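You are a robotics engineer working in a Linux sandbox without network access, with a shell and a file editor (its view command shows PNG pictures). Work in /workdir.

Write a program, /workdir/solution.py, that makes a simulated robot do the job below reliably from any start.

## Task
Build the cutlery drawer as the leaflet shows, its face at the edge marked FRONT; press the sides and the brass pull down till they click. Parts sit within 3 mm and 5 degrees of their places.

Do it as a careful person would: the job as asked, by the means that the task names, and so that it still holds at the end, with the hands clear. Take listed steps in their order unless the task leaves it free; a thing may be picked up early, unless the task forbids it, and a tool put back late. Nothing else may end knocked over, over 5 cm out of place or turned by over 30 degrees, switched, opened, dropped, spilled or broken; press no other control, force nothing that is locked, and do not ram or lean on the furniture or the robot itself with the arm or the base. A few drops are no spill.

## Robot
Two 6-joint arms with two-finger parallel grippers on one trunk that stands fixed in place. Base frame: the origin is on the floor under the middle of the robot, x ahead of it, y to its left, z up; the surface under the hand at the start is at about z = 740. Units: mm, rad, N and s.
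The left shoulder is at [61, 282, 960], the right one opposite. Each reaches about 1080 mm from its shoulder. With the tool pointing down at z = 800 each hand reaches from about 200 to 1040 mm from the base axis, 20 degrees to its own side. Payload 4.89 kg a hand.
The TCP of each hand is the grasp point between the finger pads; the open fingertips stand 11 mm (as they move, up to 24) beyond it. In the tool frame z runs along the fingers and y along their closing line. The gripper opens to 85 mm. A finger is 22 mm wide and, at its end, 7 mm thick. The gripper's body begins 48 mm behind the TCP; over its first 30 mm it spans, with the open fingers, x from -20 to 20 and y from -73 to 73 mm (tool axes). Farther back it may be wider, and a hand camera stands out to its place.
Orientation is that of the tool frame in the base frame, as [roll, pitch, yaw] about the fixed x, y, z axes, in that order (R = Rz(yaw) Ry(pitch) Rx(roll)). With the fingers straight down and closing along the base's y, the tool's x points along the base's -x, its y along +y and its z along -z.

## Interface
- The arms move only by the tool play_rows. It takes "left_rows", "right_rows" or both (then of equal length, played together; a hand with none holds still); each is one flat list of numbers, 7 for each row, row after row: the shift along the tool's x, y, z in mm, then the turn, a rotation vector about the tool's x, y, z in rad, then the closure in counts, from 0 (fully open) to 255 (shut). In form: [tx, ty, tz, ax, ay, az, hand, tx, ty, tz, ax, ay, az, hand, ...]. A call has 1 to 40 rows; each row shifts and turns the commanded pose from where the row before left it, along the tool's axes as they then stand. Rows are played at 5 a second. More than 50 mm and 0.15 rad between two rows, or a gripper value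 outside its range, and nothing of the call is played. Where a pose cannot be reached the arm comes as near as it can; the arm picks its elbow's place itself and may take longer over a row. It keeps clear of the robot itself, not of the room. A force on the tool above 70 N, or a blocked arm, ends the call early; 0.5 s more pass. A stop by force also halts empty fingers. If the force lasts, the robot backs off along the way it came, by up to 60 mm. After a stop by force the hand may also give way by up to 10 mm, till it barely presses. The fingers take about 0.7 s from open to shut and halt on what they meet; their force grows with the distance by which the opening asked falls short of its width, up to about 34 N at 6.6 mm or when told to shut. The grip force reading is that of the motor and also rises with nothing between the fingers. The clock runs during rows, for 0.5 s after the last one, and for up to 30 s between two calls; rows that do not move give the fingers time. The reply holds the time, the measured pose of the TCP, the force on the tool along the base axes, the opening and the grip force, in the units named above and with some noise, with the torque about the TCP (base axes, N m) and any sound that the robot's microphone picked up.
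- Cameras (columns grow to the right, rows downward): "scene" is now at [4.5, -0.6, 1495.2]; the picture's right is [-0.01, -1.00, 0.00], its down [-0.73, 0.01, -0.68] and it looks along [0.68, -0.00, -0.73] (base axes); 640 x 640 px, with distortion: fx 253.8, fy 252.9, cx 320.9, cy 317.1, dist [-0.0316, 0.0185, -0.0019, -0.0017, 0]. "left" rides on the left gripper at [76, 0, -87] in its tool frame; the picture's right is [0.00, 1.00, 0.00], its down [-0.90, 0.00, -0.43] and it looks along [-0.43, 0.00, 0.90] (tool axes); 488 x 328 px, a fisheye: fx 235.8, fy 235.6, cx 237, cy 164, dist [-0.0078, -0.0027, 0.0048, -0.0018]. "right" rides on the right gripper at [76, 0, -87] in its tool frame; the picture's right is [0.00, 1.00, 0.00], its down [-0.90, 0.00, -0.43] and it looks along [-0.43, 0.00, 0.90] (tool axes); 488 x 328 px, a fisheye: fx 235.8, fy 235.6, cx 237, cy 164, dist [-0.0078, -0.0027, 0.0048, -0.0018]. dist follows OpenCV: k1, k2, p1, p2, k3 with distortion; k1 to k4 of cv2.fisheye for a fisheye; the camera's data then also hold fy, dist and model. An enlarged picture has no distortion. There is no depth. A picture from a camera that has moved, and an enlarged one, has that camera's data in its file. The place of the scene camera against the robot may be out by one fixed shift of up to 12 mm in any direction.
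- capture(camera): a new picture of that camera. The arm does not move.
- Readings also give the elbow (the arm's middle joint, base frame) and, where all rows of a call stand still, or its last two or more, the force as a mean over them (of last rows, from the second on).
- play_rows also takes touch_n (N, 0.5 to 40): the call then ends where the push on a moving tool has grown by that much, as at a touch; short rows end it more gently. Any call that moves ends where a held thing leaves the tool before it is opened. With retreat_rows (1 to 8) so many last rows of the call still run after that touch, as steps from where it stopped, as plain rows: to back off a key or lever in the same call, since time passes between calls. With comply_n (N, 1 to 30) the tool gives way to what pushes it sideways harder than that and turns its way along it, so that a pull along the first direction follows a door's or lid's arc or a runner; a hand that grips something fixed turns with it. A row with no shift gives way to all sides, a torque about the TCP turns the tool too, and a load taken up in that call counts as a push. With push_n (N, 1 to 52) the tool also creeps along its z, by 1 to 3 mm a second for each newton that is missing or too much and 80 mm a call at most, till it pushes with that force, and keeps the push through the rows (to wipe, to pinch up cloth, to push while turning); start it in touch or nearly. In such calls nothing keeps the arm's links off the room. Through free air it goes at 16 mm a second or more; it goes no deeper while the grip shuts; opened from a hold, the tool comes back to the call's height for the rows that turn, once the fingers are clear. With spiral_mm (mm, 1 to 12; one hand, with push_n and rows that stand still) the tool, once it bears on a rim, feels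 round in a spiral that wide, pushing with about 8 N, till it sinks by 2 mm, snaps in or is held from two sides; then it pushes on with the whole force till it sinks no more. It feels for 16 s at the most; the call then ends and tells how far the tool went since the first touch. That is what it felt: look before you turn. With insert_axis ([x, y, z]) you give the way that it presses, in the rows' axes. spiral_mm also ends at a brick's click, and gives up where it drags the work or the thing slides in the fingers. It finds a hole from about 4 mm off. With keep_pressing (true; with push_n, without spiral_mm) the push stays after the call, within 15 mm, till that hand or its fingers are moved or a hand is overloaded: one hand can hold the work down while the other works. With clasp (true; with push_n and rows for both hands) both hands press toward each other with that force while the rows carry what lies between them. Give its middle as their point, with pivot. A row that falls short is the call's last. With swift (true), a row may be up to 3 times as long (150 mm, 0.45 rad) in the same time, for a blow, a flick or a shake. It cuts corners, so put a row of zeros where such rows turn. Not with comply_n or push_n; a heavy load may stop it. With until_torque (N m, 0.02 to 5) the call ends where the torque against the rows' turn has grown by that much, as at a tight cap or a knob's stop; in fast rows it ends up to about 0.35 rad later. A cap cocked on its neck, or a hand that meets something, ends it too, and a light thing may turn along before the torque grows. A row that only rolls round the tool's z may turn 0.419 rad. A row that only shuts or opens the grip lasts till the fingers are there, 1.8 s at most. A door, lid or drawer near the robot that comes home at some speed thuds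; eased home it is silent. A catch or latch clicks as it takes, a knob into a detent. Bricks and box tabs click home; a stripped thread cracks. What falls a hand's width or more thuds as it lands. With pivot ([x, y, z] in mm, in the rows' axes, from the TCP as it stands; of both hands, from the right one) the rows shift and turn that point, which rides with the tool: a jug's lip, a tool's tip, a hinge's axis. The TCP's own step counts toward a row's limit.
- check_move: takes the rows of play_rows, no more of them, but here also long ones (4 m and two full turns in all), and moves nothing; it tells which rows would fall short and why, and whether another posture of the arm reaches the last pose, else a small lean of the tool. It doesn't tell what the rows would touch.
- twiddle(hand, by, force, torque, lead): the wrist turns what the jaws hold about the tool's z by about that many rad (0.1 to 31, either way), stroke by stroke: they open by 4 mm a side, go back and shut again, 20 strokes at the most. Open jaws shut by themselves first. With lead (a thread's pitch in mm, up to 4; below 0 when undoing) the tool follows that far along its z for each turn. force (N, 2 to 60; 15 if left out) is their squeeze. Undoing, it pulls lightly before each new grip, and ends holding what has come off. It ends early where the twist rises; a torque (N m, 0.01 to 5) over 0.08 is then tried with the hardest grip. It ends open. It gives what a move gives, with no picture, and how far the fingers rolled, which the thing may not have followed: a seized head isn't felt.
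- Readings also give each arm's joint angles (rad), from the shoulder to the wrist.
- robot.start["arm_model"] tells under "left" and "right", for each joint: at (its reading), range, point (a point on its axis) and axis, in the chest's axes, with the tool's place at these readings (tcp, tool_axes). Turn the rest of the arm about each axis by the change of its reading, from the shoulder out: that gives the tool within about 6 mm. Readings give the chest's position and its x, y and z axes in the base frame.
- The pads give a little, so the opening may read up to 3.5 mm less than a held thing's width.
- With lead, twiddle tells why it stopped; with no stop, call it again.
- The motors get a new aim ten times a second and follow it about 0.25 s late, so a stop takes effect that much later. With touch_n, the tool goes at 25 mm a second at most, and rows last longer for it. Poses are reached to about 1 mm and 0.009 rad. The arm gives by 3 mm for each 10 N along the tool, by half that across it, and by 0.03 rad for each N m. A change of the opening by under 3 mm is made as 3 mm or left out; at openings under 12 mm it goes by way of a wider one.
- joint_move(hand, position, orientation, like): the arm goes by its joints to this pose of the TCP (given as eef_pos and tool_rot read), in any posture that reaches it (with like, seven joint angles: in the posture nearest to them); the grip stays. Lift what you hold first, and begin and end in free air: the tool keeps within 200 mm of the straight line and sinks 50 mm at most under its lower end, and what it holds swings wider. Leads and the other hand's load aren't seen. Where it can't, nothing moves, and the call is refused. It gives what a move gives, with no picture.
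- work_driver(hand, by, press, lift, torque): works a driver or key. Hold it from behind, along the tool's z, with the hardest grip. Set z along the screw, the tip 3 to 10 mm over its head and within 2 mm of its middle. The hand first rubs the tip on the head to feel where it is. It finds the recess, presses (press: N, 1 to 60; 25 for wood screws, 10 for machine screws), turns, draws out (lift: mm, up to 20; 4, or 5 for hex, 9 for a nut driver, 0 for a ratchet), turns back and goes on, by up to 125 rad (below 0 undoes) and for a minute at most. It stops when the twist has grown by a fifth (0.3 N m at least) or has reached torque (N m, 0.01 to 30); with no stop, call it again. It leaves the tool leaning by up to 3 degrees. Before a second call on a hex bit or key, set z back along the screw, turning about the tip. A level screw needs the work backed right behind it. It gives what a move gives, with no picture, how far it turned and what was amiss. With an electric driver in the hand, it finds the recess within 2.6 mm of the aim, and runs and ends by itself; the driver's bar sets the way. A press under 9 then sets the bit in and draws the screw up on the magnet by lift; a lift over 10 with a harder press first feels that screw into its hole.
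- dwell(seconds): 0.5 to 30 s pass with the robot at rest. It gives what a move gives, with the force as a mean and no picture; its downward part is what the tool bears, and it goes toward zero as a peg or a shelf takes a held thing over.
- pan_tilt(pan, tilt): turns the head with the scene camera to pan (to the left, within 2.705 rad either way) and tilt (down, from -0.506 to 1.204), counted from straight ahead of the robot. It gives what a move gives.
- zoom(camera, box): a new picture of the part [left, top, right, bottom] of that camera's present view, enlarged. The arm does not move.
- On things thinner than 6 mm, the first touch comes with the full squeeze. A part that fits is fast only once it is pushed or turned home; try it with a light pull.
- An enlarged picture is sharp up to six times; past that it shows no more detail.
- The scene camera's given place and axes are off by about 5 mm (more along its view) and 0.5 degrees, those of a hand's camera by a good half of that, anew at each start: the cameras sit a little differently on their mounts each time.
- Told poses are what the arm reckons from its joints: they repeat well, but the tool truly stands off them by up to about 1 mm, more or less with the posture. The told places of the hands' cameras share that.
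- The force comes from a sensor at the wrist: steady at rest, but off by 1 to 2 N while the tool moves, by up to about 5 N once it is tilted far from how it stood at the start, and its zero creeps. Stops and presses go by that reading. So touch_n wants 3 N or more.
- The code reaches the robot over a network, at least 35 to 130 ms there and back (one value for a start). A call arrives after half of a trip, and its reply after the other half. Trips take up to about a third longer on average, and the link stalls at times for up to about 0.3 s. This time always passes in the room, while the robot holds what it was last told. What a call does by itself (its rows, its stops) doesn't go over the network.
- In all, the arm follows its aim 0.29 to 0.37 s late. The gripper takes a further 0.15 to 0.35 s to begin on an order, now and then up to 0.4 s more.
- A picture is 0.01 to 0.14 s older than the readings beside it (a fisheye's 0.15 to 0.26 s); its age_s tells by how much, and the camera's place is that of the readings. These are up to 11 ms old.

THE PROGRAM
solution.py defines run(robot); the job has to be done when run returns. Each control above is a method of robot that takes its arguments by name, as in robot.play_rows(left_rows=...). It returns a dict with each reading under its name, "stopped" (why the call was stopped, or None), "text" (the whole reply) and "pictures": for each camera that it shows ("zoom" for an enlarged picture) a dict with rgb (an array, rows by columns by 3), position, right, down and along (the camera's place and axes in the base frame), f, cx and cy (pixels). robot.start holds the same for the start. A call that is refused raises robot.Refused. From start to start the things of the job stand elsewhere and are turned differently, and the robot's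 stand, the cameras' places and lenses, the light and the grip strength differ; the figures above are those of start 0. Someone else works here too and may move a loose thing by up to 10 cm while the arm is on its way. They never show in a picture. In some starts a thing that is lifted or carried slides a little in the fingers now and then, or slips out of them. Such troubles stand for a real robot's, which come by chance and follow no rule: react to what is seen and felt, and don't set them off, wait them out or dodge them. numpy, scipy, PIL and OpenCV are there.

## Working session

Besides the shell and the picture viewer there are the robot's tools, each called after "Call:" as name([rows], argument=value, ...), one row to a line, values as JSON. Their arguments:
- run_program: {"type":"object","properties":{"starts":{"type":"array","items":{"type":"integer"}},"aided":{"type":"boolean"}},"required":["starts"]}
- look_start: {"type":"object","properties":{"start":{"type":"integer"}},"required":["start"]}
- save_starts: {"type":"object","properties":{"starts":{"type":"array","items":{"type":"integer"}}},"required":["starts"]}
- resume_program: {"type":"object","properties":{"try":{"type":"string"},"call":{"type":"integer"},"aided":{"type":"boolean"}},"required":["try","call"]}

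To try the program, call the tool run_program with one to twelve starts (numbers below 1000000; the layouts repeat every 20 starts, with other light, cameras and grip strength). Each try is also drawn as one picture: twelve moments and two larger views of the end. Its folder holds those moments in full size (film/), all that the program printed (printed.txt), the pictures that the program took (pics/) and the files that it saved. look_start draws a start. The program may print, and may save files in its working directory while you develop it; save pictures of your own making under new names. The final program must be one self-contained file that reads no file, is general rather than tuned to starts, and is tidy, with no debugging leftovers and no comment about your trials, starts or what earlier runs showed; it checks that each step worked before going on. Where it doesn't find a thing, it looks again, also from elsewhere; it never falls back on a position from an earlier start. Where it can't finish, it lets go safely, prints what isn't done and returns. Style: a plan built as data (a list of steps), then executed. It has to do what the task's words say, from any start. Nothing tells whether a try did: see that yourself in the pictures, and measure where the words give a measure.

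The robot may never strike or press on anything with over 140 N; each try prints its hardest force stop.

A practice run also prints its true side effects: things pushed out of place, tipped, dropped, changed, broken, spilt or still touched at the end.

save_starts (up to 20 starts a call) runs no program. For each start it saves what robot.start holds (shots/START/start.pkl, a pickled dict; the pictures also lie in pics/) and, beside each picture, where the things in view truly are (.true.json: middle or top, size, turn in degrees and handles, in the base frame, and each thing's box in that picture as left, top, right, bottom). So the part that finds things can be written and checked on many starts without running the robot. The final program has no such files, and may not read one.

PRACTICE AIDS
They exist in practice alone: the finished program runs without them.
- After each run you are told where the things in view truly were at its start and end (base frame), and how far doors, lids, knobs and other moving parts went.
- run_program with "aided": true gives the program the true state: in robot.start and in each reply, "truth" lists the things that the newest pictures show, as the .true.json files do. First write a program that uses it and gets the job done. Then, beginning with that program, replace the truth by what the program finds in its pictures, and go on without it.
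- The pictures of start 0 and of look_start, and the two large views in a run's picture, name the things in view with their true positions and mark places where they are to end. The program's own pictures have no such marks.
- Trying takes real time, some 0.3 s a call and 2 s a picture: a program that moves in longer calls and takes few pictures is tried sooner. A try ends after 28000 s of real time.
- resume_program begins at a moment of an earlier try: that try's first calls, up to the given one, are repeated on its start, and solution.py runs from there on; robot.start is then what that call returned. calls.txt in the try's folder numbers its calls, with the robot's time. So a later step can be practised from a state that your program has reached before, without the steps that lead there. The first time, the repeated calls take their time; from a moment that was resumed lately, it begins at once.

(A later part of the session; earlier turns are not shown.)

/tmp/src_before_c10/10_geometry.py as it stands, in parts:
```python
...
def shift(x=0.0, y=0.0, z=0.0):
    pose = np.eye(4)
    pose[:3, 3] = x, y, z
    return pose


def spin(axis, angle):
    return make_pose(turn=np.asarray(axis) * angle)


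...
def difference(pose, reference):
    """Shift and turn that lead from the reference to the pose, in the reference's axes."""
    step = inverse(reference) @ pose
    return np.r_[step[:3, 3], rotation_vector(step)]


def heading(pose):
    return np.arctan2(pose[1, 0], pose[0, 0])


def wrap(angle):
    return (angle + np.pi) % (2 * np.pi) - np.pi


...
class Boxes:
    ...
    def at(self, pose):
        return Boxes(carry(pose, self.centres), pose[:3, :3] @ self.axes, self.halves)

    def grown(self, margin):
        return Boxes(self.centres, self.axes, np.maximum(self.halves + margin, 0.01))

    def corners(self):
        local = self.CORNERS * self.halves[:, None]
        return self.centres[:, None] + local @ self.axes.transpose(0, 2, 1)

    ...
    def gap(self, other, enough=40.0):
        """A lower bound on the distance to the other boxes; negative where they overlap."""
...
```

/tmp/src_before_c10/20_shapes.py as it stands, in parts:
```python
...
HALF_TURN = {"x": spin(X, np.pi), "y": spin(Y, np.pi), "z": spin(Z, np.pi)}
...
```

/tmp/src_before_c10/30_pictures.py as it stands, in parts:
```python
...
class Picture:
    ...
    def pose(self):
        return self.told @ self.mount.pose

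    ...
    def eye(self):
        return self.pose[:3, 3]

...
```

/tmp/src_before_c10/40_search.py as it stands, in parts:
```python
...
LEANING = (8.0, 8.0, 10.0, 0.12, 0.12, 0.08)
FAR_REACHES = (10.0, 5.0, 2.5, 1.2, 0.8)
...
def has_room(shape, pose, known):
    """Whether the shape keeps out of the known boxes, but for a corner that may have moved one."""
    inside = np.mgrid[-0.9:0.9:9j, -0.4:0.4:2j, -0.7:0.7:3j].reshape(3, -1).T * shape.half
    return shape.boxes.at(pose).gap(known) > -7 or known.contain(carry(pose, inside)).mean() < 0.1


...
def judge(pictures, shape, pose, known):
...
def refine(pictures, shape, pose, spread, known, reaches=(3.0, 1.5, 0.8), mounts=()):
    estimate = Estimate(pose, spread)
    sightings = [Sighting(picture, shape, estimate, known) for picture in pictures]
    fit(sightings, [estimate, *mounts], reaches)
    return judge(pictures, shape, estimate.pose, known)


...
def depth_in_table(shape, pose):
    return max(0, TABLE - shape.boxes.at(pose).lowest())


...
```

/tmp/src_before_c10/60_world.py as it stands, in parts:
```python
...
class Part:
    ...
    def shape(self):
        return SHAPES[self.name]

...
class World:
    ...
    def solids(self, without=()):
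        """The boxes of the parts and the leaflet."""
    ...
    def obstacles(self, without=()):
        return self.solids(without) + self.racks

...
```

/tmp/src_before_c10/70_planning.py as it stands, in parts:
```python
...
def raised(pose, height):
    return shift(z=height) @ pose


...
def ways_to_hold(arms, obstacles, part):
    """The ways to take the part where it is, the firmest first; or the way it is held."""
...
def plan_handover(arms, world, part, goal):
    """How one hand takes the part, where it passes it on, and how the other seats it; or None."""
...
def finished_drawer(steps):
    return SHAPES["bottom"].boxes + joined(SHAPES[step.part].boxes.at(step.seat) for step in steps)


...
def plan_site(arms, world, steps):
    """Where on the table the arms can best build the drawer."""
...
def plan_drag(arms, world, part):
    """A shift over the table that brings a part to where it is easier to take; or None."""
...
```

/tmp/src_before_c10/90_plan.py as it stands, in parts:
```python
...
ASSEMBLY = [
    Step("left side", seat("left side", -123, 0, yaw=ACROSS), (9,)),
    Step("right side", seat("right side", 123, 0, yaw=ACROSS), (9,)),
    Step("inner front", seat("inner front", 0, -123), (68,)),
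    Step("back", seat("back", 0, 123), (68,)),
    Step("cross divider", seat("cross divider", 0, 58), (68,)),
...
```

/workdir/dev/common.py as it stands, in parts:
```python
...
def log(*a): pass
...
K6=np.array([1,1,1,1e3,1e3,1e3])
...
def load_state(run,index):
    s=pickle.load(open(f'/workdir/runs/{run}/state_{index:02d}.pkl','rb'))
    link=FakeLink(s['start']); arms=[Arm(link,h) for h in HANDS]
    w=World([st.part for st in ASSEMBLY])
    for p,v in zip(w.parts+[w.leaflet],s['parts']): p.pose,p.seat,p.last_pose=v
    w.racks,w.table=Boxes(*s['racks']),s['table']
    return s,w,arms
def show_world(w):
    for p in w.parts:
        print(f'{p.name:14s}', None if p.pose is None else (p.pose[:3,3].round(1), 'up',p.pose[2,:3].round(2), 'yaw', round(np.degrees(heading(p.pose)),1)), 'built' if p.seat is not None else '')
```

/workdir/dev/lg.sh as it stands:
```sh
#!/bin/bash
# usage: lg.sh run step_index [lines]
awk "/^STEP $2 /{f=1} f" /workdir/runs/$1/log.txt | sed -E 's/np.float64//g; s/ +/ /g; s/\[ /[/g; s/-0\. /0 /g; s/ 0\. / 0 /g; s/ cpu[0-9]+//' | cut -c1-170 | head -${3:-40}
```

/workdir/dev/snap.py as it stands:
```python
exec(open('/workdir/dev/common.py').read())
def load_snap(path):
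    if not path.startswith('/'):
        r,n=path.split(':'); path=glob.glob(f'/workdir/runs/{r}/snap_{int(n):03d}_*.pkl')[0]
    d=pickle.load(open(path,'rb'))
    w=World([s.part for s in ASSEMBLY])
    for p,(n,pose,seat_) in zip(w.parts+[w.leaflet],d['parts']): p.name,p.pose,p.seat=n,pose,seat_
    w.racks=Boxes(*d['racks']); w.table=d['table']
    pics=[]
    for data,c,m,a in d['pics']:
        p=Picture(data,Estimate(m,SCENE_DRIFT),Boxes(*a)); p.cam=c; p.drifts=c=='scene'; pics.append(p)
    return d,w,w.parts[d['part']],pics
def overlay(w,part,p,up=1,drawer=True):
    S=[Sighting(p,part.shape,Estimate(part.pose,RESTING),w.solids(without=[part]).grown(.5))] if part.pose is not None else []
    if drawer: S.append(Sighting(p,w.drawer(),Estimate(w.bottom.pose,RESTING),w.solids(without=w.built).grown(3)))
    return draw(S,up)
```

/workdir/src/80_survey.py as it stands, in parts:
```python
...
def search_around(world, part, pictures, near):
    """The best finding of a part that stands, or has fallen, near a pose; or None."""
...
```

```bash
cd /workdir && export OMP_NUM_THREADS=1 OPENBLAS_NUM_THREADS=1 && python3 - <<'E'
exec(open('/workdir/dev/snap.py').read())
for i in (2,4,5,6,7,12):
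    s,w,arms=load_state('027_start183',i)
    print(i,w.bottom.pose[:3,3],np.degrees(heading(w.bottom.pose)))
for k,m in s['mounts'].items(): print(k,difference(m,np.eye(4))*K6)
show_world(w)
E
ls runs/027_start183 | grep -E "snap_5[2-9]|snap_6[0-4]" | tr '\n' ' '; bash dev/lg.sh 027_start183 5 75
```

```text
2 [737.34 -41.58 746.  ] -176.79083971714223
4 [737.7  -40.54 745.97] -176.94250622588044
5 [738.91 -41.05 745.93] -177.006951754453
6 [738.21 -41.14 746.01] -176.7676117925117
7 [737.91 -39.78 745.95] -176.6665262634673
12 [738.35 -40.24 746.05] -176.7030441179418
left [ 0.41 -1.46 -2.85  2.19 -1.63  0.78]
right [ 0.79  0.34 -1.88 -0.09  1.49 -6.47]
scene [ 10.86   1.5   -6.6   -5.46  -2.5  -11.8 ]
bottom         (array([738.4, -40.2, 746. ]), 'up', array([0., 0., 1.]), 'yaw', np.float64(-176.7)) built
left side      (array([861.1, -33.2, 786. ]), 'up', array([0., 0., 1.]), 'yaw', np.float64(-86.7)) built
right side     (array([615.6, -47.3, 786. ]), 'up', array([0., 0., 1.]), 'yaw', np.float64(-86.7)) built
inner front    (array([731.3,  82.6, 786. ]), 'up', array([0., 0., 1.]), 'yaw', np.float64(-176.7)) built
back           (array([ 745.4, -163. ,  786. ]), 'up', array([0., 0., 1.]), 'yaw', np.float64(-176.7)) built
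cross divider  (array([741.7, -98.1, 774.5]), 'up', array([0., 0., 1.]), 'yaw', np.float64(-176.7)) built
long divider   (array([794.4,  -4.5, 774.5]), 'up', array([0., 0., 1.]), 'yaw', np.float64(-86.7)) built
long divider   (array([736.5,  -7.8, 774.5]), 'up', array([0., 0., 1.]), 'yaw', np.float64(-86.7)) built
long divider   (array([678.6, -11.1, 774.5]), 'up', array([0., 0., 1.]), 'yaw', np.float64(-86.7)) built
short divider  (array([ 782.2, -128.4,  774.5]), 'up', array([0., 0., 1.]), 'yaw', np.float64(-86.7)) built
short divider  (array([ 704.9, -132.8,  774.5]), 'up', array([0., 0., 1.]), 'yaw', np.float64(-86.7)) built
face           (array([ 871.9, -394.9,  797.5]), 'up', array([-0.,  0.,  1.]), 'yaw', np.float64(-89.9)) 
pull           (array([862.4, 441. , 748. ]), 'up', array([ 0., -0.,  1.]), 'yaw', np.float64(-164.2)) 
till           (array([1106.5, -340.6,  751. ]), 'up', array([-0., -0.,  1.]), 'yaw', np.float64(-144.1)) 
snap_523_measure.pkl snap_529_confirm.pkl snap_531_confirm.pkl snap_540_measure.pkl snap_545_measure.pkl snap_557_measure.pkl snap_561_measure.pkl snap_564_measure.pkl snap_567_measure.pkl snap_579_measure.pkl snap_583_measure.pkl snap_596_measure.pkl snap_600_measure.pkl snap_613_measure.pkl snap_617_measure.pkl snap_630_measure.pkl snap_635_measure.pkl STEP 5 #181 back
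[325s #181] build_in back
[325s #181] pick back
 scores ((0.88), (0.88))
 confirm [0.3 -0.3 0 0 0 0. ] err None
 scores ((0.87), (0.81))
 confirm [-0.1 -0.2 0 0. 0 0.3] err None
 call 190 play_rows | stopped in row 6 (right hand): the held thing left the tool; the commanded pose is now the | heard 
SETBACK the back slipped out of the right hand
[337s #190] get_clear
[340s #192] build_in back
[340s #192] find back
[340s #192] look_for back 
 found [((0.83), 346), ((0.83), 345), ((0.83), 345)]
 at [821.04 -394.58 785.29] up [0. 0.01 1. ] err None
[346s #197] pick back
 scores ((0.87), (0.87))
 confirm [0.5 0.3 0 0. 0 0.3] err None
 scores ((0.89), (0.87))
 confirm [-0.2 -0.2 0 0 0 0.2] err None
 call 206 play_rows | stopped in row 8 (right hand): the held thing left the tool; the commanded pose is now the | heard 
SETBACK the back slipped out of the right hand
[366s #206] get_clear
[369s #208] get_clear
[373s #209] build_in back
 drawer 0.86
[379s #212] find back
[379s #212] look_for back 
 found [((0.83), 348), ((0.83), 350), ((0.83), 348)]
 at [820.73 -394.1 785.31] up [0 0.01 1. ] err None
[381s #216] pick back
 scores ((0.88), (0.88))
 confirm [0.6 0.3 0 0. 0 -1.9] err None
 scores ((0.91), (0.88))
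 confirm [-0.1 0 0 0 0 0.9] err None
transfer right 3.483043732819439
[401s #225] insert right back 
 drawer 0.88
 part 0.78 [0.2 0.9 0.5 -0.3 -6. 0.6] err None drawer [0.5 1.1 1.2] err None
 drawer 0.90
 part 0.58 [0.1 0 -0.1 -0.2 0 0.2] err None drawer [0.1 0.1 0.7] err None
 reach [-0.3 0.1 0.1 -1.1 2. -0.5]
 rim 68 force [-2.6 -0.2 3.6] [-0.15, -0.09, -0.12] None
 short 64.4 (0, 0)
 drawer 0.90
 part 0.81 [0.1 -0.2 0.2 -0.3 3.2 0.5] err None drawer [0.1 -0.1 -0.4] err None
 drawer 0.90
 part 0.62 [-0.1 0 0.1 -0.2 -0.4 0.3] err None drawer [-0.2 0.1 0.5] err None
 reach [0 -0.1 0.3 -0.3 -0.7 -1.2]
 rim 68 force [-2.4 1.2 2.8] [-0.24, -0.07, -0.09] None
 short 64.2 (0, 0)
 drawer 0.90
 part 0.83 [-0.6 -0.1 -0.4 -0.2 1.1 0.3] err None drawer [-0.4 -0.4 0.1] err None
 drawer 0.90
 part 0.75 [0.1 0 0 -0.2 -0.7 0.3] err None drawer [0.1 -0.2 0.2] err None
 reach [-0.5 0 0.3 -1.8 -1.2 0.4]
 rim 68 force [2.8 1.4 5.6] [-0.15, 0.63, 0.05] None
 short 65.8 (0, 1.5)
 drawer 0.89
 part 0.84 [-0.3 -0.1 -0.1 -0.1 -12.3 0.5] err None drawer [-0.3 -0.4 -0.5] err None
 drawer 0.91
 part 0.78 [0.2 0 -0.2 -0.1 -0.7 0.2] err None drawer [0.3 0.4 0.7] err None
 reach [-0.3 0.2 0.3 2.1 4.8 -1.2]
 rim 68 force [-1.8 -1. 7. ] [-0.12, -0.24, 0.04] None
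 short 66.2 (0, -1.5)
 drawer 0.90
 part 0.84 [1.2 0.1 0.4 0 1.5 0.4] err None drawer [0.7 0.3 0.1] err None
 drawer 0.91
 part 0.66 [-0.1 0 0.1 0 -0.3 0.1] err None drawer [0 -0.2 -0.2] err None
 reach [-0.1 -0.1 0.4 2.1 1.5 0.3]
 rim 68 force [2.1 1. 1.4] [-0.15, 0.08, -0.04] None
 short 63.7 (2, 0)
 drawer 0.89
 part 0.83 [-0.4 0.1 -0.2 0 2. 0.4] err None drawer [-0.2 0.1 -0.5] err None
 drawer 0.90
```

```bash
cd /workdir && export OMP_NUM_THREADS=1 OPENBLAS_NUM_THREADS=1 && bash dev/lg.sh 027_start183 1 22; python3 - <<'E'
exec(open('/workdir/dev/snap.py').read())
import os
for r in sorted(os.listdir('/workdir/runs')):
    if r[:3] in ('024','025','026','027') and os.path.exists(f'/workdir/runs/{r}/state_02.pkl'):
        s1,w1,arms=load_state(r,1)
        s,w,arms=load_state(r,2)
        fin=finished_drawer(ASSEMBLY)
        print(r, 'gap to racks %.1f'%fin.at(w.bottom.pose).gap(w.racks), 'to all %.1f'%fin.at(w.bottom.pose).gap(w.obstacles(without=[w.bottom])), 'moved',(w.bottom.pose-w1.bottom.pose)[:2,3].round(), '%.1f'%np.degrees(wrap(heading(w.bottom.pose)-heading(w1.bottom.pose))), [l.strip() for l in open(f'/workdir/runs/{r}/log.txt') if l.startswith('site')])
E
```

```text
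STEP 1 #56 
[116s #56] prepare
site [-156. 0.]
[116s #56] park cross divider
[116s #56] pick cross divider
 scores ((0.86), (0.86))
 confirm [-0.8 -1.6 0 0 0 4.9] err None
 scores ((0.89), (0.87))
 confirm [0.1 0 0 0. 0 -0.9] err None
[141s #65] set_down left 
 part 0.79 [0. -0.1 -2.5 0 -4. 0.6] err None
[151s #72] drag bottom 
 drawer 0.90
STEP 2 #84 left side
[180s #84] build_in left side
[180s #84] pick left side
 scores ((0.87), (0.87))
 confirm [0.4 -0.6 0 0. 0 -1. ] err None
 scores ((0.88), (0.83))
 confirm [0 0 0. 0 0 0.] err None
transfer left 2.0354379643871674
[200s #95] insert left left side 
026_start160 gap to racks 26.2 to all 26.2 moved [-139.    3.] 1.1 ['site [-144.    0.]']
026_start161 gap to racks 38.9 to all 10.8 moved [-115.    1.] 0.2 ['site [-120.    0.]']
026_start162 gap to racks 20.2 to all 19.0 moved [-1. -0.] 0.0 ['site [0. 0.]']
026_start163 gap to racks -17.8 to all -17.8 moved [-149.    2.] 1.6 ['site [-156.    0.]']
026_start165 gap to racks 40.0 to all 19.0 moved [-108.  -25.] -6.4 ['site [-120.  -20.]']
026_start167 gap to racks 34.4 to all 34.4 moved [  2. -16.] 0.1 ['site [  0. -20.]']
026_start168 gap to racks 0.8 to all 0.8 moved [-1. -0.] 0.0 ['site [0. 0.]']
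026_start172 gap to racks 10.3 to all 10.3 moved [-11. -14.] 2.5 ['site [-12. -20.]']
026_start174 gap to racks 18.3 to all 18.3 moved [-44.  21.] 2.6 ['site [-48.  20.]']
026_start177 gap to racks 28.4 to all 21.4 moved [-96. -39.] -2.9 ['site [-108.  -40.]']
026_start179 gap to racks 22.8 to all 22.8 moved [-53. -21.] -2.8 ['site [-60. -20.]']
027_start180 gap to racks 21.3 to all 21.3 moved [-138.    4.] 3.1 ['site [-144.    0.]']
027_start181 gap to racks 36.3 to all 13.0 moved [-116.    1.] 1.0 ['site [-120.    0.]']
027_start183 gap to racks -19.0 to all -19.0 moved [-151.    7.] 4.8 ['site [-156.    0.]']
027_start184 gap to racks 18.8 to all 18.8 moved [-88.  -3.] -2.6 ['site [-96.   0.]', 'site [-96.   0.]']
027_start186 gap to racks 40.0 to all 33.7 moved [-99. -21.] -1.4 ['site [-108.  -20.]']
027_start189 gap to racks 40.0 to all 34.9 moved [-24. -38.] 2.5 ['site [-24. -40.]', 'site [-24. -40.]']
027_start191 gap to racks 22.2 to all 22.2 moved [-57.   3.] 1.6 ['site [-60.   0.]']
027_start193 gap to racks 34.7 to all 6.7 moved [-51.  -6.] -5.9 ['site [-60.   0.]']
027_start195 gap to racks 22.0 to all 22.0 moved [-56.  19.] 0.4 ['site [-60.  20.]']
027_start196 gap to racks 35.8 to all 35.8 moved [-39. -23.] -2.5 ['site [-48. -20.]']
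```

```bash
cd /workdir && export OMP_NUM_THREADS=1 OPENBLAS_NUM_THREADS=1 && cat > dev/t_site.py <<'E'
exec(open('/workdir/dev/snap.py').read())
def topview(w,extra=(),path='/workdir/pics/v.png',write=True):
    im=np.full((800,1400,3),255,np.uint8)
    f=lambda p:(int(700-p[1]),int(1200-p[0]))
    def dr(b,c):
        for cs in b.corners():
            h=cv2.convexHull(np.array([f(p) for p in cs],np.int32)); cv2.polylines(im,[h],True,c,1)
    dr(w.racks,(200,0,0)); dr(w.solids(),(0,0,0))
    cv2.rectangle(im,f(w.table[0]),f(w.table[1]),(150,150,150))
    for b,c in extra: dr(b,c)
    if write: cv2.imwrite(path,im)
    return im
if __name__=='__main__':
    r=sys.argv[1]
    s1,w1,arms=load_state(r,1); s,w,_=load_state(r,2)
    site=plan_site(arms,w1,ASSEMBLY)
    print((site-w1.bottom.pose)[:2,3])
    topview(w1,[(finished_drawer(ASSEMBLY).at(site),(0,0,255)),(finished_drawer(ASSEMBLY).at(w.bottom.pose),(0,160,0))])
E
python3 dev/t_site.py 027_start183
```

```text
[-156.    0.]
```

View /workdir/pics/v.png

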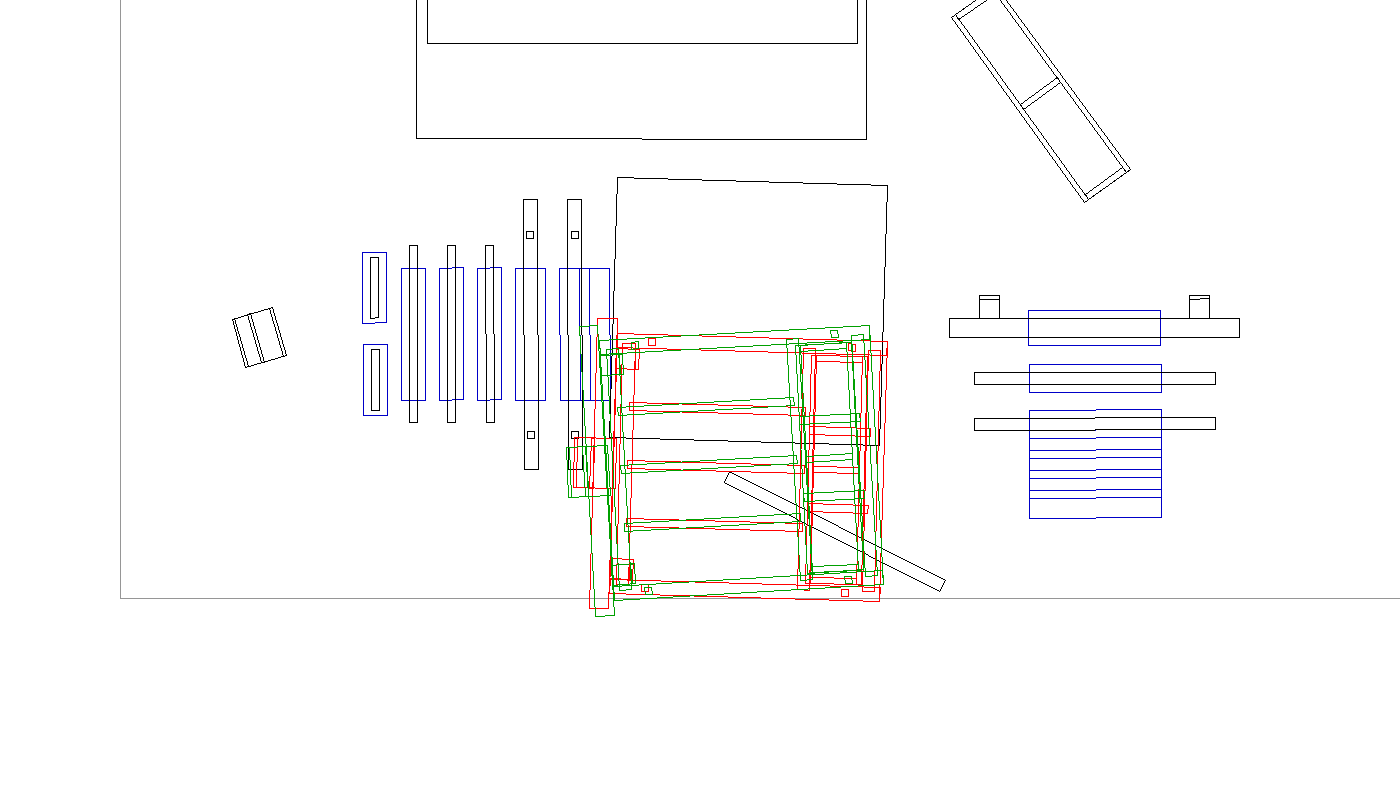

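```bash
cd /workdir && bash dev/lg.sh 027_start184 12 60; ls runs/027_start184/film runs/027_start184/pics | tail -5; bash dev/lg.sh 027_start183 5 130 | tail -56 | grep -v "^ drawer\|reach"
```

```text
STEP 12 #449 face
[780s #449] build_in face
[780s #449] pick face
 scores ((0.79), (0.79))
 confirm [-0.7 -0.4 0 0 0 -0.6] err None
 scores ((0.78), (0.76))
 confirm [-0.3 0.4 0 0. 0 1.3] err None
transfer right 3.819674995598197
[802s #461] insert right face 
 call 462 play_rows | stopped in row 9 (right hand): the held thing left the tool; the commanded pose is now the | heard thud
stopped in row 9 (right hand): the held thing left the tool; the commanded pose is now the measured one
SETBACK the face slipped out of the right hand
[804s #462] get_clear
[804s #462] build_in face
[804s #462] find face
[804s #462] look_for face 
 found [((0.1), -91), ((0.31), -3), ((0.51), 33)]
 at [988.53 -116.69 862.36] up [0.03 -0.51 0.86] err None
 found [((0.08), -150), ((0.2), -98), ((0.48), 107)]
 at [1016.89 -331.64 762.69] up [0.01 -1. 0.09] err None
 found [((0.07), -258), ((0.17), -172), ((0.05), -89)]
 at [950.28 -132.04 788.82] up [0. 0 1.] err None
 found [((0.06), -357), ((0.17), -235), ((0.11), -99)]
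 at [1102.7 -623.2 815.49] up [0.28 -0.01 -0.96] err None
[910s #494] park face
[910s #494] park face
SETBACK no hand can take the face to its seat
[910s #494] get_clear
[910s #494] build_in face
[910s #494] find face
[910s #494] look_for face 
 found [None, ((0.15), -81), ((0.51), 124)]
 at [1017.46 -331.98 754.47] up [-0.01 1. -0.05] err None
 found [None, ((0.21), -79), ((0.59), 296)]
 at [1018.07 -332.08 753.99] up [0. -1. -0.05] err None
 found [None, ((0.17), -131), ((0.13), -167)]
 at [940.93 -105.55 798.03] up [0 0 1.] err None
 found [None, ((0.18), -172), ((0.58), 507)]
 at [1018.23 -332.28 754.03] up [0. -1. -0.05] err None
[982s #514] find till
[982s #514] look_for till 
 found [((0.89), 403), ((0.89), 403), ((0.89), 403)]
 at [1024.8 -521.6 750.88] up [0 0 1.] err None
[1009s #519] park face
[1009s #519] park face
SETBACK no hand can take the face to its seat
[1009s #519] get_clear
[1009s #519] get_clear
[1023s #521] build_in face
 drawer 0.64
[1028s #524] find face
[1028s #524] look_for face 
 found [None, ((0.16), -68), ((0.53), 139)]
 at [1017.93 -332.75 754.47] up [0 1. -0.05] err None
 found [None, ((0.2), -85), ((0.61), 314)]
 at [1017.82 -332.38 754.32] up [0. -1. -0.05] err None
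[1041s #532] find till
[1041s #532] look_for till 
 found [((0.88), 399), ((0.89), 400), ((0.89), 399)]
 at [1024.65 -521.43 750.97] up [0 0 1.] err None
957_right.png
958_zoom.json
958_zoom.png
959_zoom.json
959_zoom.png
 part 0.64 [0 0 0 0 -0.7 0.1] err None drawer [0.1 0.1 0.4] err None
 rim 68 force [-2.6 0 6.1] [-0.14, -0.42, -0.1] None
 short 65.9 (-2, 0)
SETBACK the back doesn't go in
[495s #303] get_clear
[496s #304] build_in back
[498s #306] pick back
transfer right 0.04647640068607966
[498s #306] insert right back 
 part 0.84 [-0.1 0.1 0.2 0 8.6 0.3] err None drawer [1. 0.3 1. ] err None
 part 0.58 [-0.1 0 0 0.1 -0.3 -0.1] err None drawer [0.3 0.1 0.7] err None
 rim 68 force [-1.2 -0.4 0.8] [-0.13, 0.01, -0.1] None
 short 0.3 (0, 0)
[521s #322] secure back back
[521s #322] inspect back 
 part 0.80 [-0.1 0.1 -0.3 -3.5 -3.4 -0.7] err None drawer [-0.6 -0.5 1.8] err None
 off [-0.2 -0.2 -0.3 -3.5 -3.4 -0.5]
STEP 6 #325 cross divider
[522s #325] build_in cross divider
[522s #325] pick cross divider
 scores ((0.86), (0.86))
 confirm [0.1 0 0 0 0 3.9] err None
 scores ((0.89), (0.87))
 confirm [0.2 0 0 0 0 -0.3] err None
transfer left 0.07611461260160161
[541s #335] insert left cross divider 
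 part 0.83 [0.8 -0.4 0.3 0 -5.8 0.4] err None drawer [0.7 -0.6 0.8] err None
 part 0.72 [-0.1 0 -0.2 0 -0.2 0.3] err None drawer [0 -0.7 -0.7] err None
 rim 68 force [-2.2 -0.7 1.6] [0.01, -0.1, -0.07] None
 short 63.6 (0, 0)
 part 0.82 [-0.6 0.3 0.1 0 3.6 0.2] err None drawer [-0.4 0.2 0.9] err None
 part 0.50 [0.2 0 -0.2 0 -0.1 0.4] err None drawer [0.2 0.2 -0.8] err None
 rim 68 force [-0.7 -0.7 0.3] [0.0, -0.06, -0.12] None
 short -0.2 (0, 0)
[582s #363] secure cross divider cross divider
[582s #363] inspect cross divider 
 part 0.78 [0.1 -0.2 0.5 -3.8 -3.6 0.6] err None drawer [-0.2 -0.5 1.5] err None
 off [0.2 -0.2 0.6 -3.8 -3.6 0.6]
STEP 7 #366 long divider
[583s #366] build_in long divider
[583s #366] pick long divider
 scores ((0.91), (0.91))
```

View /workdir/runs/027_start184/film.png

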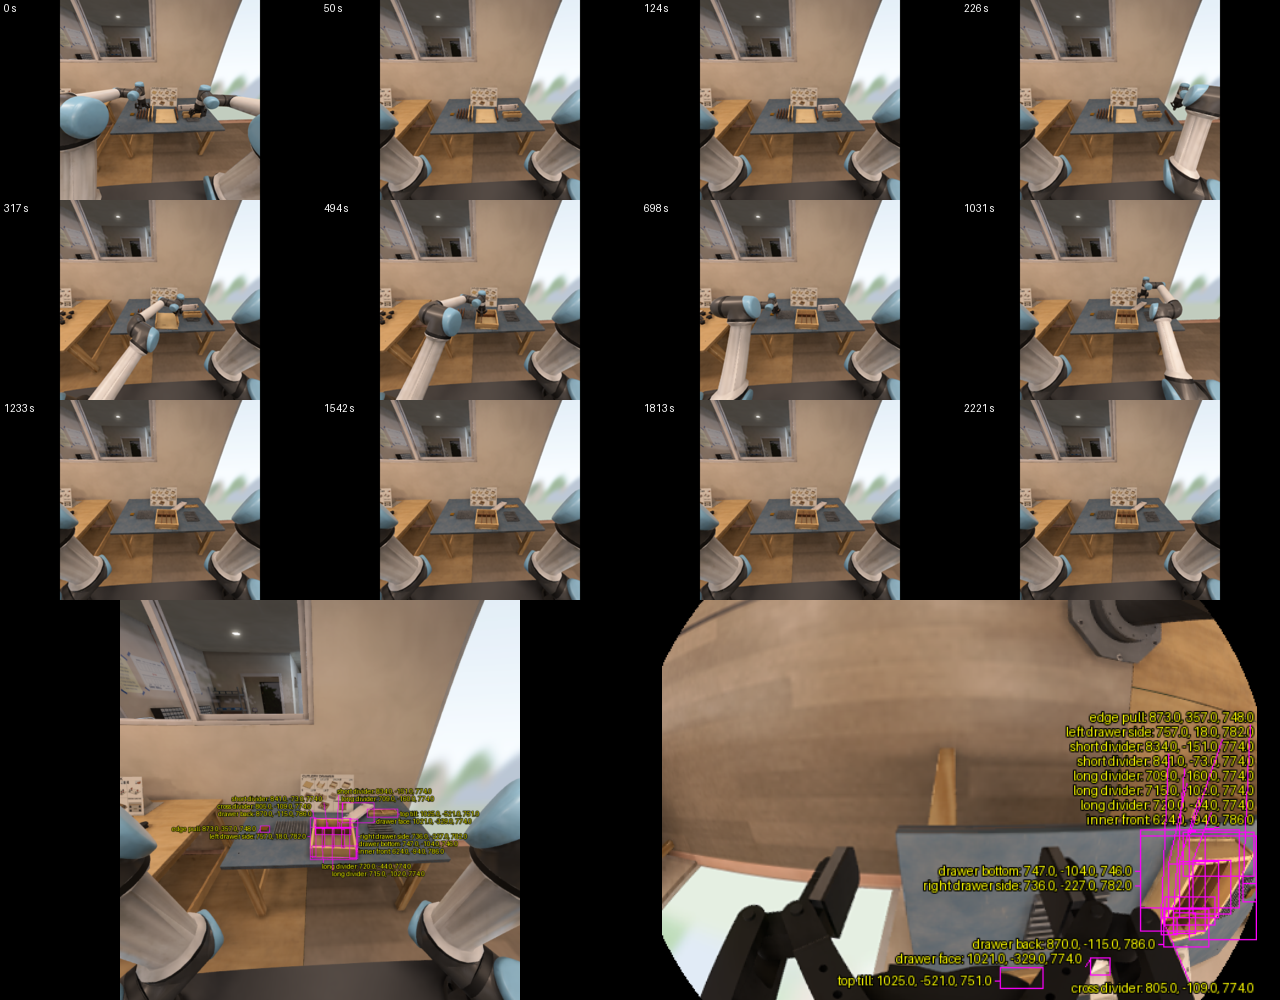

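```bash
cd /workdir && export OMP_NUM_THREADS=1 OPENBLAS_NUM_THREADS=1 && ls runs/027_start184 | grep find | tr '\n' ' ' | cut -c1-600; python3 - <<'E'
exec(open('/workdir/dev/snap.py').read())
d,w,part,pics=load_snap('027_start184:514')
print(len(pics),[p.cam for p in pics])
ims=[cv2.resize(np.ascontiguousarray(p.rgb),(640,int(640*p.rgb.shape[0]/p.rgb.shape[1]))) for p in [pics[i] for i in (1,4,2,10)]]
H=max(i.shape[0] for i in ims)
ims=[np.vstack([i,np.zeros((H-i.shape[0],640,3),np.uint8)]) for i in ims]
cv2.imwrite('/workdir/pics/v.png',np.vstack([np.hstack(ims[:2]),np.hstack(ims[2:])])[...,::-1])
E
```

```text
snap_037_find.pkl snap_041_find.pkl snap_048_find.pkl snap_055_find.pkl snap_075_find.pkl snap_093_find.pkl snap_297_find.pkl snap_467_find.pkl snap_471_find.pkl snap_478_find.pkl snap_483_find.pkl snap_498_find.pkl snap_502_find.pkl snap_508_find.pkl snap_514_find.pkl snap_519_find.pkl snap_528_find.pkl snap_532_find.pkl snap_537_find.pkl snap_541_find.pkl snap_545_find.pkl snap_551_find.pkl snap_557_find.pkl snap_577_find.pkl snap_581_find.pkl snap_588_find.pkl snap_595_find.pkl snap_614_find.pkl snap_618_find.pkl snap_627_find.pkl snap_631_find.pkl snap_639_find.pkl snap_646_find.pkl snap_6
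12 ['right', 'right', 'scene', 'right', 'right', 'scene', 'left', 'left', 'scene', 'right', 'right', 'scene']
```

View /workdir/pics/v.png

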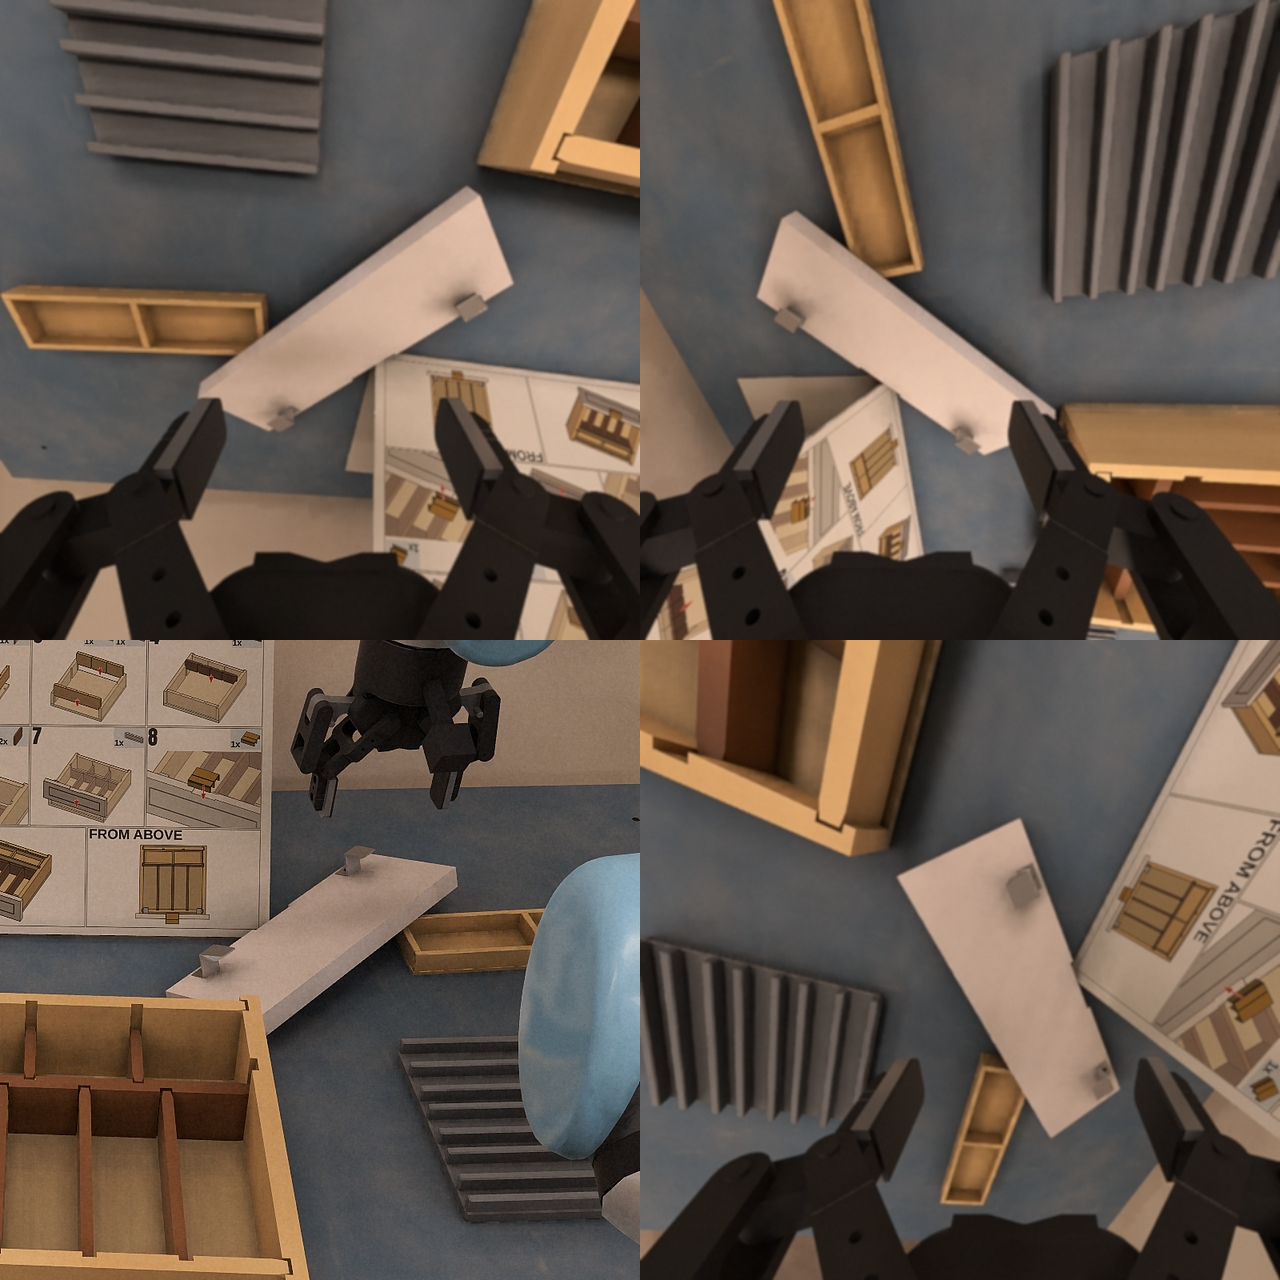

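```bash
cd /workdir && export OMP_NUM_THREADS=1 OPENBLAS_NUM_THREADS=1 && cat > dev/t_184.py <<'E'
exec(open('/workdir/dev/snap.py').read())
d,w,part,pics=load_snap('027_start184:514')
show_world(w)
known=w.solids(without=[part]).grown(1.5)
best=None
for tilt in (-0.15,-0.1,-0.05,0,0.05,0.1,0.15):
    P=shift(1021,-329,763)@spin(Z,np.radians(133))@spin(Y,tilt)@spin(X,np.pi/2)
    f=refine(pics,part.shape,P,LEANING,known)
    print(tilt,round(f.score,2),round(f.merit),round(f.evidence,1),f.pose[:3,3],f.pose[2,:3],has_room(part.shape,f.pose,known))
    if best is None or f.score>best.score: best=f
pickle.dump(best.pose,open('/tmp/p184.pkl','wb'))
for n in (467,471,478,483,498,502,508,514):
    d,w,part,pics=load_snap(f'027_start184:{n}')
    print(n,[round(judge([p],part.shape,best.pose,known).score,2) for p in pics],round(judge(pics,part.shape,best.pose,known).score,2))
s,w0,arms=load_state('027_start184',12)
part.pose=best.pose
goal=w.bottom.pose@ASSEMBLY[9].seat
t=time.time()
obst=w.obstacles(without=[part])
print('holds',len(list(ways_to_hold(arms,obst,part))))
print('handover',plan_handover(arms,w,part,goal) is not None, time.time()-t)
print('drag',plan_drag(arms,w,part), time.time()-t)
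exec(open('/workdir/dev/t_site.py').read().split("if __name__")[0].split('\n',1)[1])
topview(w)
E
python3 dev/t_184.py
```

```text
bottom         (array([ 748.1, -105.1,  746. ]), 'up', array([0., 0., 1.]), 'yaw', np.float64(-95.1)) built
left side      (array([759.1,  17.5, 786. ]), 'up', array([0., 0., 1.]), 'yaw', np.float64(-5.1)) built
right side     (array([ 737.1, -227.6,  786. ]), 'up', array([0., 0., 1.]), 'yaw', np.float64(-5.1)) built
inner front    (array([625.6, -94. , 786. ]), 'up', array([0., 0., 1.]), 'yaw', np.float64(-95.1)) built
back           (array([ 870.6, -116.1,  786. ]), 'up', array([0., 0., 1.]), 'yaw', np.float64(-95.1)) built
cross divider  (array([ 805.9, -110.2,  774.5]), 'up', array([0., 0., 1.]), 'yaw', np.float64(-95.1)) built
long divider   (array([720.9, -44.4, 774.5]), 'up', array([0., 0., 1.]), 'yaw', np.float64(-5.1)) built
long divider   (array([ 715.7, -102.1,  774.5]), 'up', array([0., 0., 1.]), 'yaw', np.float64(-5.1)) built
long divider   (array([ 710.5, -159.9,  774.5]), 'up', array([0., 0., 1.]), 'yaw', np.float64(-5.1)) built
short divider  (array([841.7, -74.6, 774.5]), 'up', array([0., 0., 1.]), 'yaw', np.float64(-5.1)) built
short divider  (array([ 834.8, -151.7,  774.5]), 'up', array([0., 0., 1.]), 'yaw', np.float64(-5.1)) built
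face           None 
pull           (array([872.6, 356.3, 748. ]), 'up', array([0., 0., 1.]), 'yaw', np.float64(83.9)) 
till           None 
-0.15 0.15 -486 -130.9 [1020.72 -329.54  763.25] [ 0.15  0.99 -0.01] True
-0.1 0.14 -504 -99.9 [1020.26 -328.44  763.3 ] [0.1  0.99 0.01] True
-0.05 0.16 -447 -130.7 [1020.09 -329.66  765.63] [ 0.05  1.   -0.06] True
0 0.16 -430 -106.1 [1020.86 -329.6   763.74] [ 0.    1.   -0.09] True
0.05 0.15 -462 -115.3 [1021.5  -329.48  763.49] [-0.05  1.   -0.02] True
0.1 0.15 -456 -180.2 [1021.52 -329.5   762.14] [-0.09  1.   -0.02] True
0.15 0.15 -463 -193.7 [1020.74 -329.78  762.98] [-0.15  0.99 -0.  ] True
467 [np.float64(0.14), np.float64(0.1), np.float64(0.08)] 0.1
471 [np.float64(0.14), np.float64(0.1), np.float64(0.08), np.float64(0.17), np.float64(0.3), np.float64(0.1)] 0.15
478 [np.float64(0.14), np.float64(0.1), np.float64(0.08), np.float64(0.17), np.float64(0.3), np.float64(0.1), np.float64(0.18), np.float64(0.19), np.float64(0.09)] 0.15
483 [np.float64(0.14), np.float64(0.1), np.float64(0.08), np.float64(0.17), np.float64(0.3), np.float64(0.1), np.float64(0.18), np.float64(0.19), np.float64(0.09), np.float64(0.22), np.float64(0.18), np.float64(0.09)] 0.15
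498 [np.float64(0.2), np.float64(0.22), np.float64(0.09)] 0.17
502 [np.float64(0.2), np.float64(0.22), np.float64(0.09), np.float64(0.19), np.float64(0.18), np.float64(0.1)] 0.16
508 [np.float64(0.2), np.float64(0.22), np.float64(0.09), np.float64(0.19), np.float64(0.18), np.float64(0.1), np.float64(0.14), np.float64(0.15), np.float64(0.1)] 0.15
514 [np.float64(0.2), np.float64(0.22), np.float64(0.09), np.float64(0.19), np.float64(0.18), np.float64(0.1), np.float64(0.14), np.float64(0.15), np.float64(0.1), np.float64(0.23), np.float64(0.23), np.float64(0.1)] 0.16
holds 54
handover True 1.1216135025024414
drag [-121.24  -70.      0.  ] 1.8480215072631836
```

View /workdir/pics/v.png

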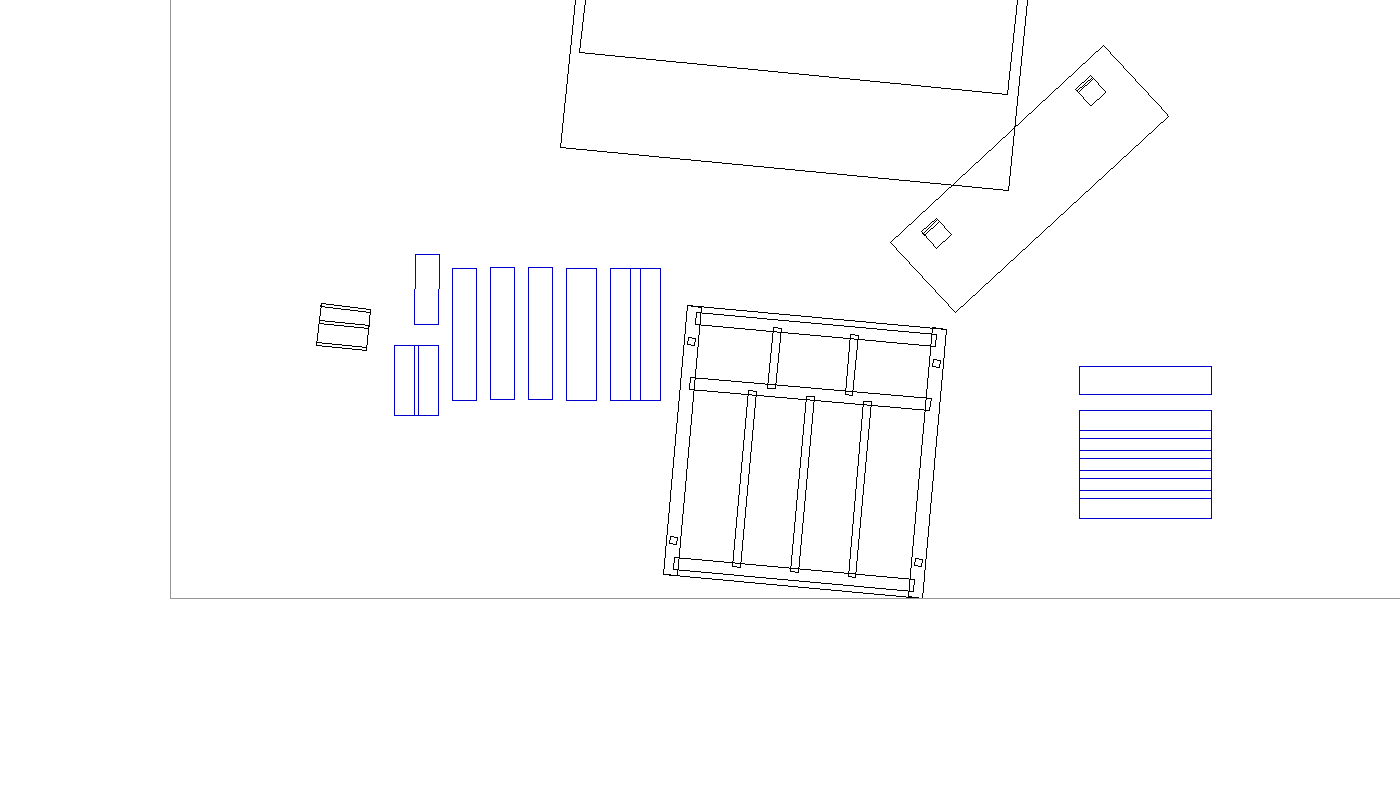

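```bash
cd /workdir && export OMP_NUM_THREADS=1 OPENBLAS_NUM_THREADS=1 && cat > dev/t_184.py <<'E'
exec(open('/workdir/dev/snap.py').read())
d,w,part,pics=load_snap('027_start184:514')
known=w.solids(without=[part]).grown(1.5)
f0=search_around(w,part,pics,d['last'])
print(f0.score,f0.pose, np.degrees(heading(f0.pose)))
best=None
for flip in ('x','y','z',None):
  for tilt in (-0.1,0,0.1):
    P=f0.pose@(HALF_TURN[flip] if flip else np.eye(4))
    P=raised(P,8)@spin(Z,tilt)
    f=refine(pics,part.shape,P,LEANING,known,FAR_REACHES)
    print(flip,tilt,round(f.score,2),round(f.merit),round(f.evidence,1),f.pose[:3,3],f.pose[2,:3],has_room(part.shape,f.pose,known), round(depth_in_table(part.shape,f.pose),1))
    if best is None or f.score>best.score: best=f
pickle.dump(best.pose,open('/tmp/p184.pkl','wb'))
ims=[]
for P in (f0.pose,best.pose):
    part.pose=P
    ims.append(np.hstack([overlay(w,part,pics[i],1,False)[:640,:640] for i in (1,2,10)]))
cv2.imwrite('/workdir/pics/v.png',np.vstack(ims)[...,::-1])
E
python3 dev/t_184.py
```

```text
0.575077793384111 [[   0.68   -0.03    0.73 1018.23]
 [  -0.74   -0.03    0.68 -332.28]
 [   0.     -1.     -0.05  754.03]
 [   0.      0.      0.      1.  ]] -47.35874285467358
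x -0.1 0.19 -379 -352.3 [1018.35 -332.77  762.11] [-0.06  0.99  0.11] True 1.5
x 0 0.4 179 -345.9 [1018.16 -332.42  754.36] [0.   1.   0.05] True 0
x 0.1 0.21 -322 -348.6 [1018.25 -332.56  762.54] [0.06 1.   0.07] True 0
y -0.1 0.24 -213 -102.6 [1018.43 -332.77  762.26] [ 0.07 -0.99  0.11] True 16.5
y 0 0.5 353 -95.5 [1018.17 -332.41  754.35] [-0.   -1.    0.05] True 18.2
y 0.1 0.26 -140 -100.1 [1018.25 -332.53  762.54] [-0.06 -1.    0.07] True 16.0
z -0.1 0.25 -201 -168.6 [1018.32 -332.49  762.92] [-0.06  1.   -0.06] True 0
z 0 0.48 385 -148.9 [1018.09 -332.61  755.06] [-0.01  1.   -0.04] True 0
z 0.1 0.24 -233 -112.2 [1017.22 -331.44  762.48] [ 0.08  0.99 -0.08] True 2.7
None -0.1 0.3 -73 -2.1 [1018.16 -332.7   761.88] [ 0.05 -1.   -0.07] True 18.8
None 0 0.57 498 -2.0 [1018.21 -332.35  754.28] [ 0.   -1.   -0.04] True 20.0
None 0.1 0.27 -139 -2.0 [1018.08 -332.66  761.76] [-0.06 -0.99 -0.1 ] True 20.6Traceback (most recent call last):
  File "/workdir/dev/t_184.py", line 18, in <module>
    ims.append(np.hstack([overlay(w,part,pics[i],1,False)[:640,:640] for i in (1,2,10)]))
               ~~~~~~~~~^^^^^^^^^^^^^^^^^^^^^^^^^^^^^^^^^^^^^^^^^^^^^^^^^^^^^^^^^^^^^^^^
    return _nx.concatenate(arrs, 1, dtype=dtype, casting=casting)
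           ~~~~~~~~~~~~~~~^^^^^^^^^^^^^^^^^^^^^^^^^^^^^^^^^^^^^^^
ValueError: all the input array dimensions except for the concatenation axis must match exactly, but along dimension 0, the array at index 0 has size 488 and the array at index 1 has size 640
```

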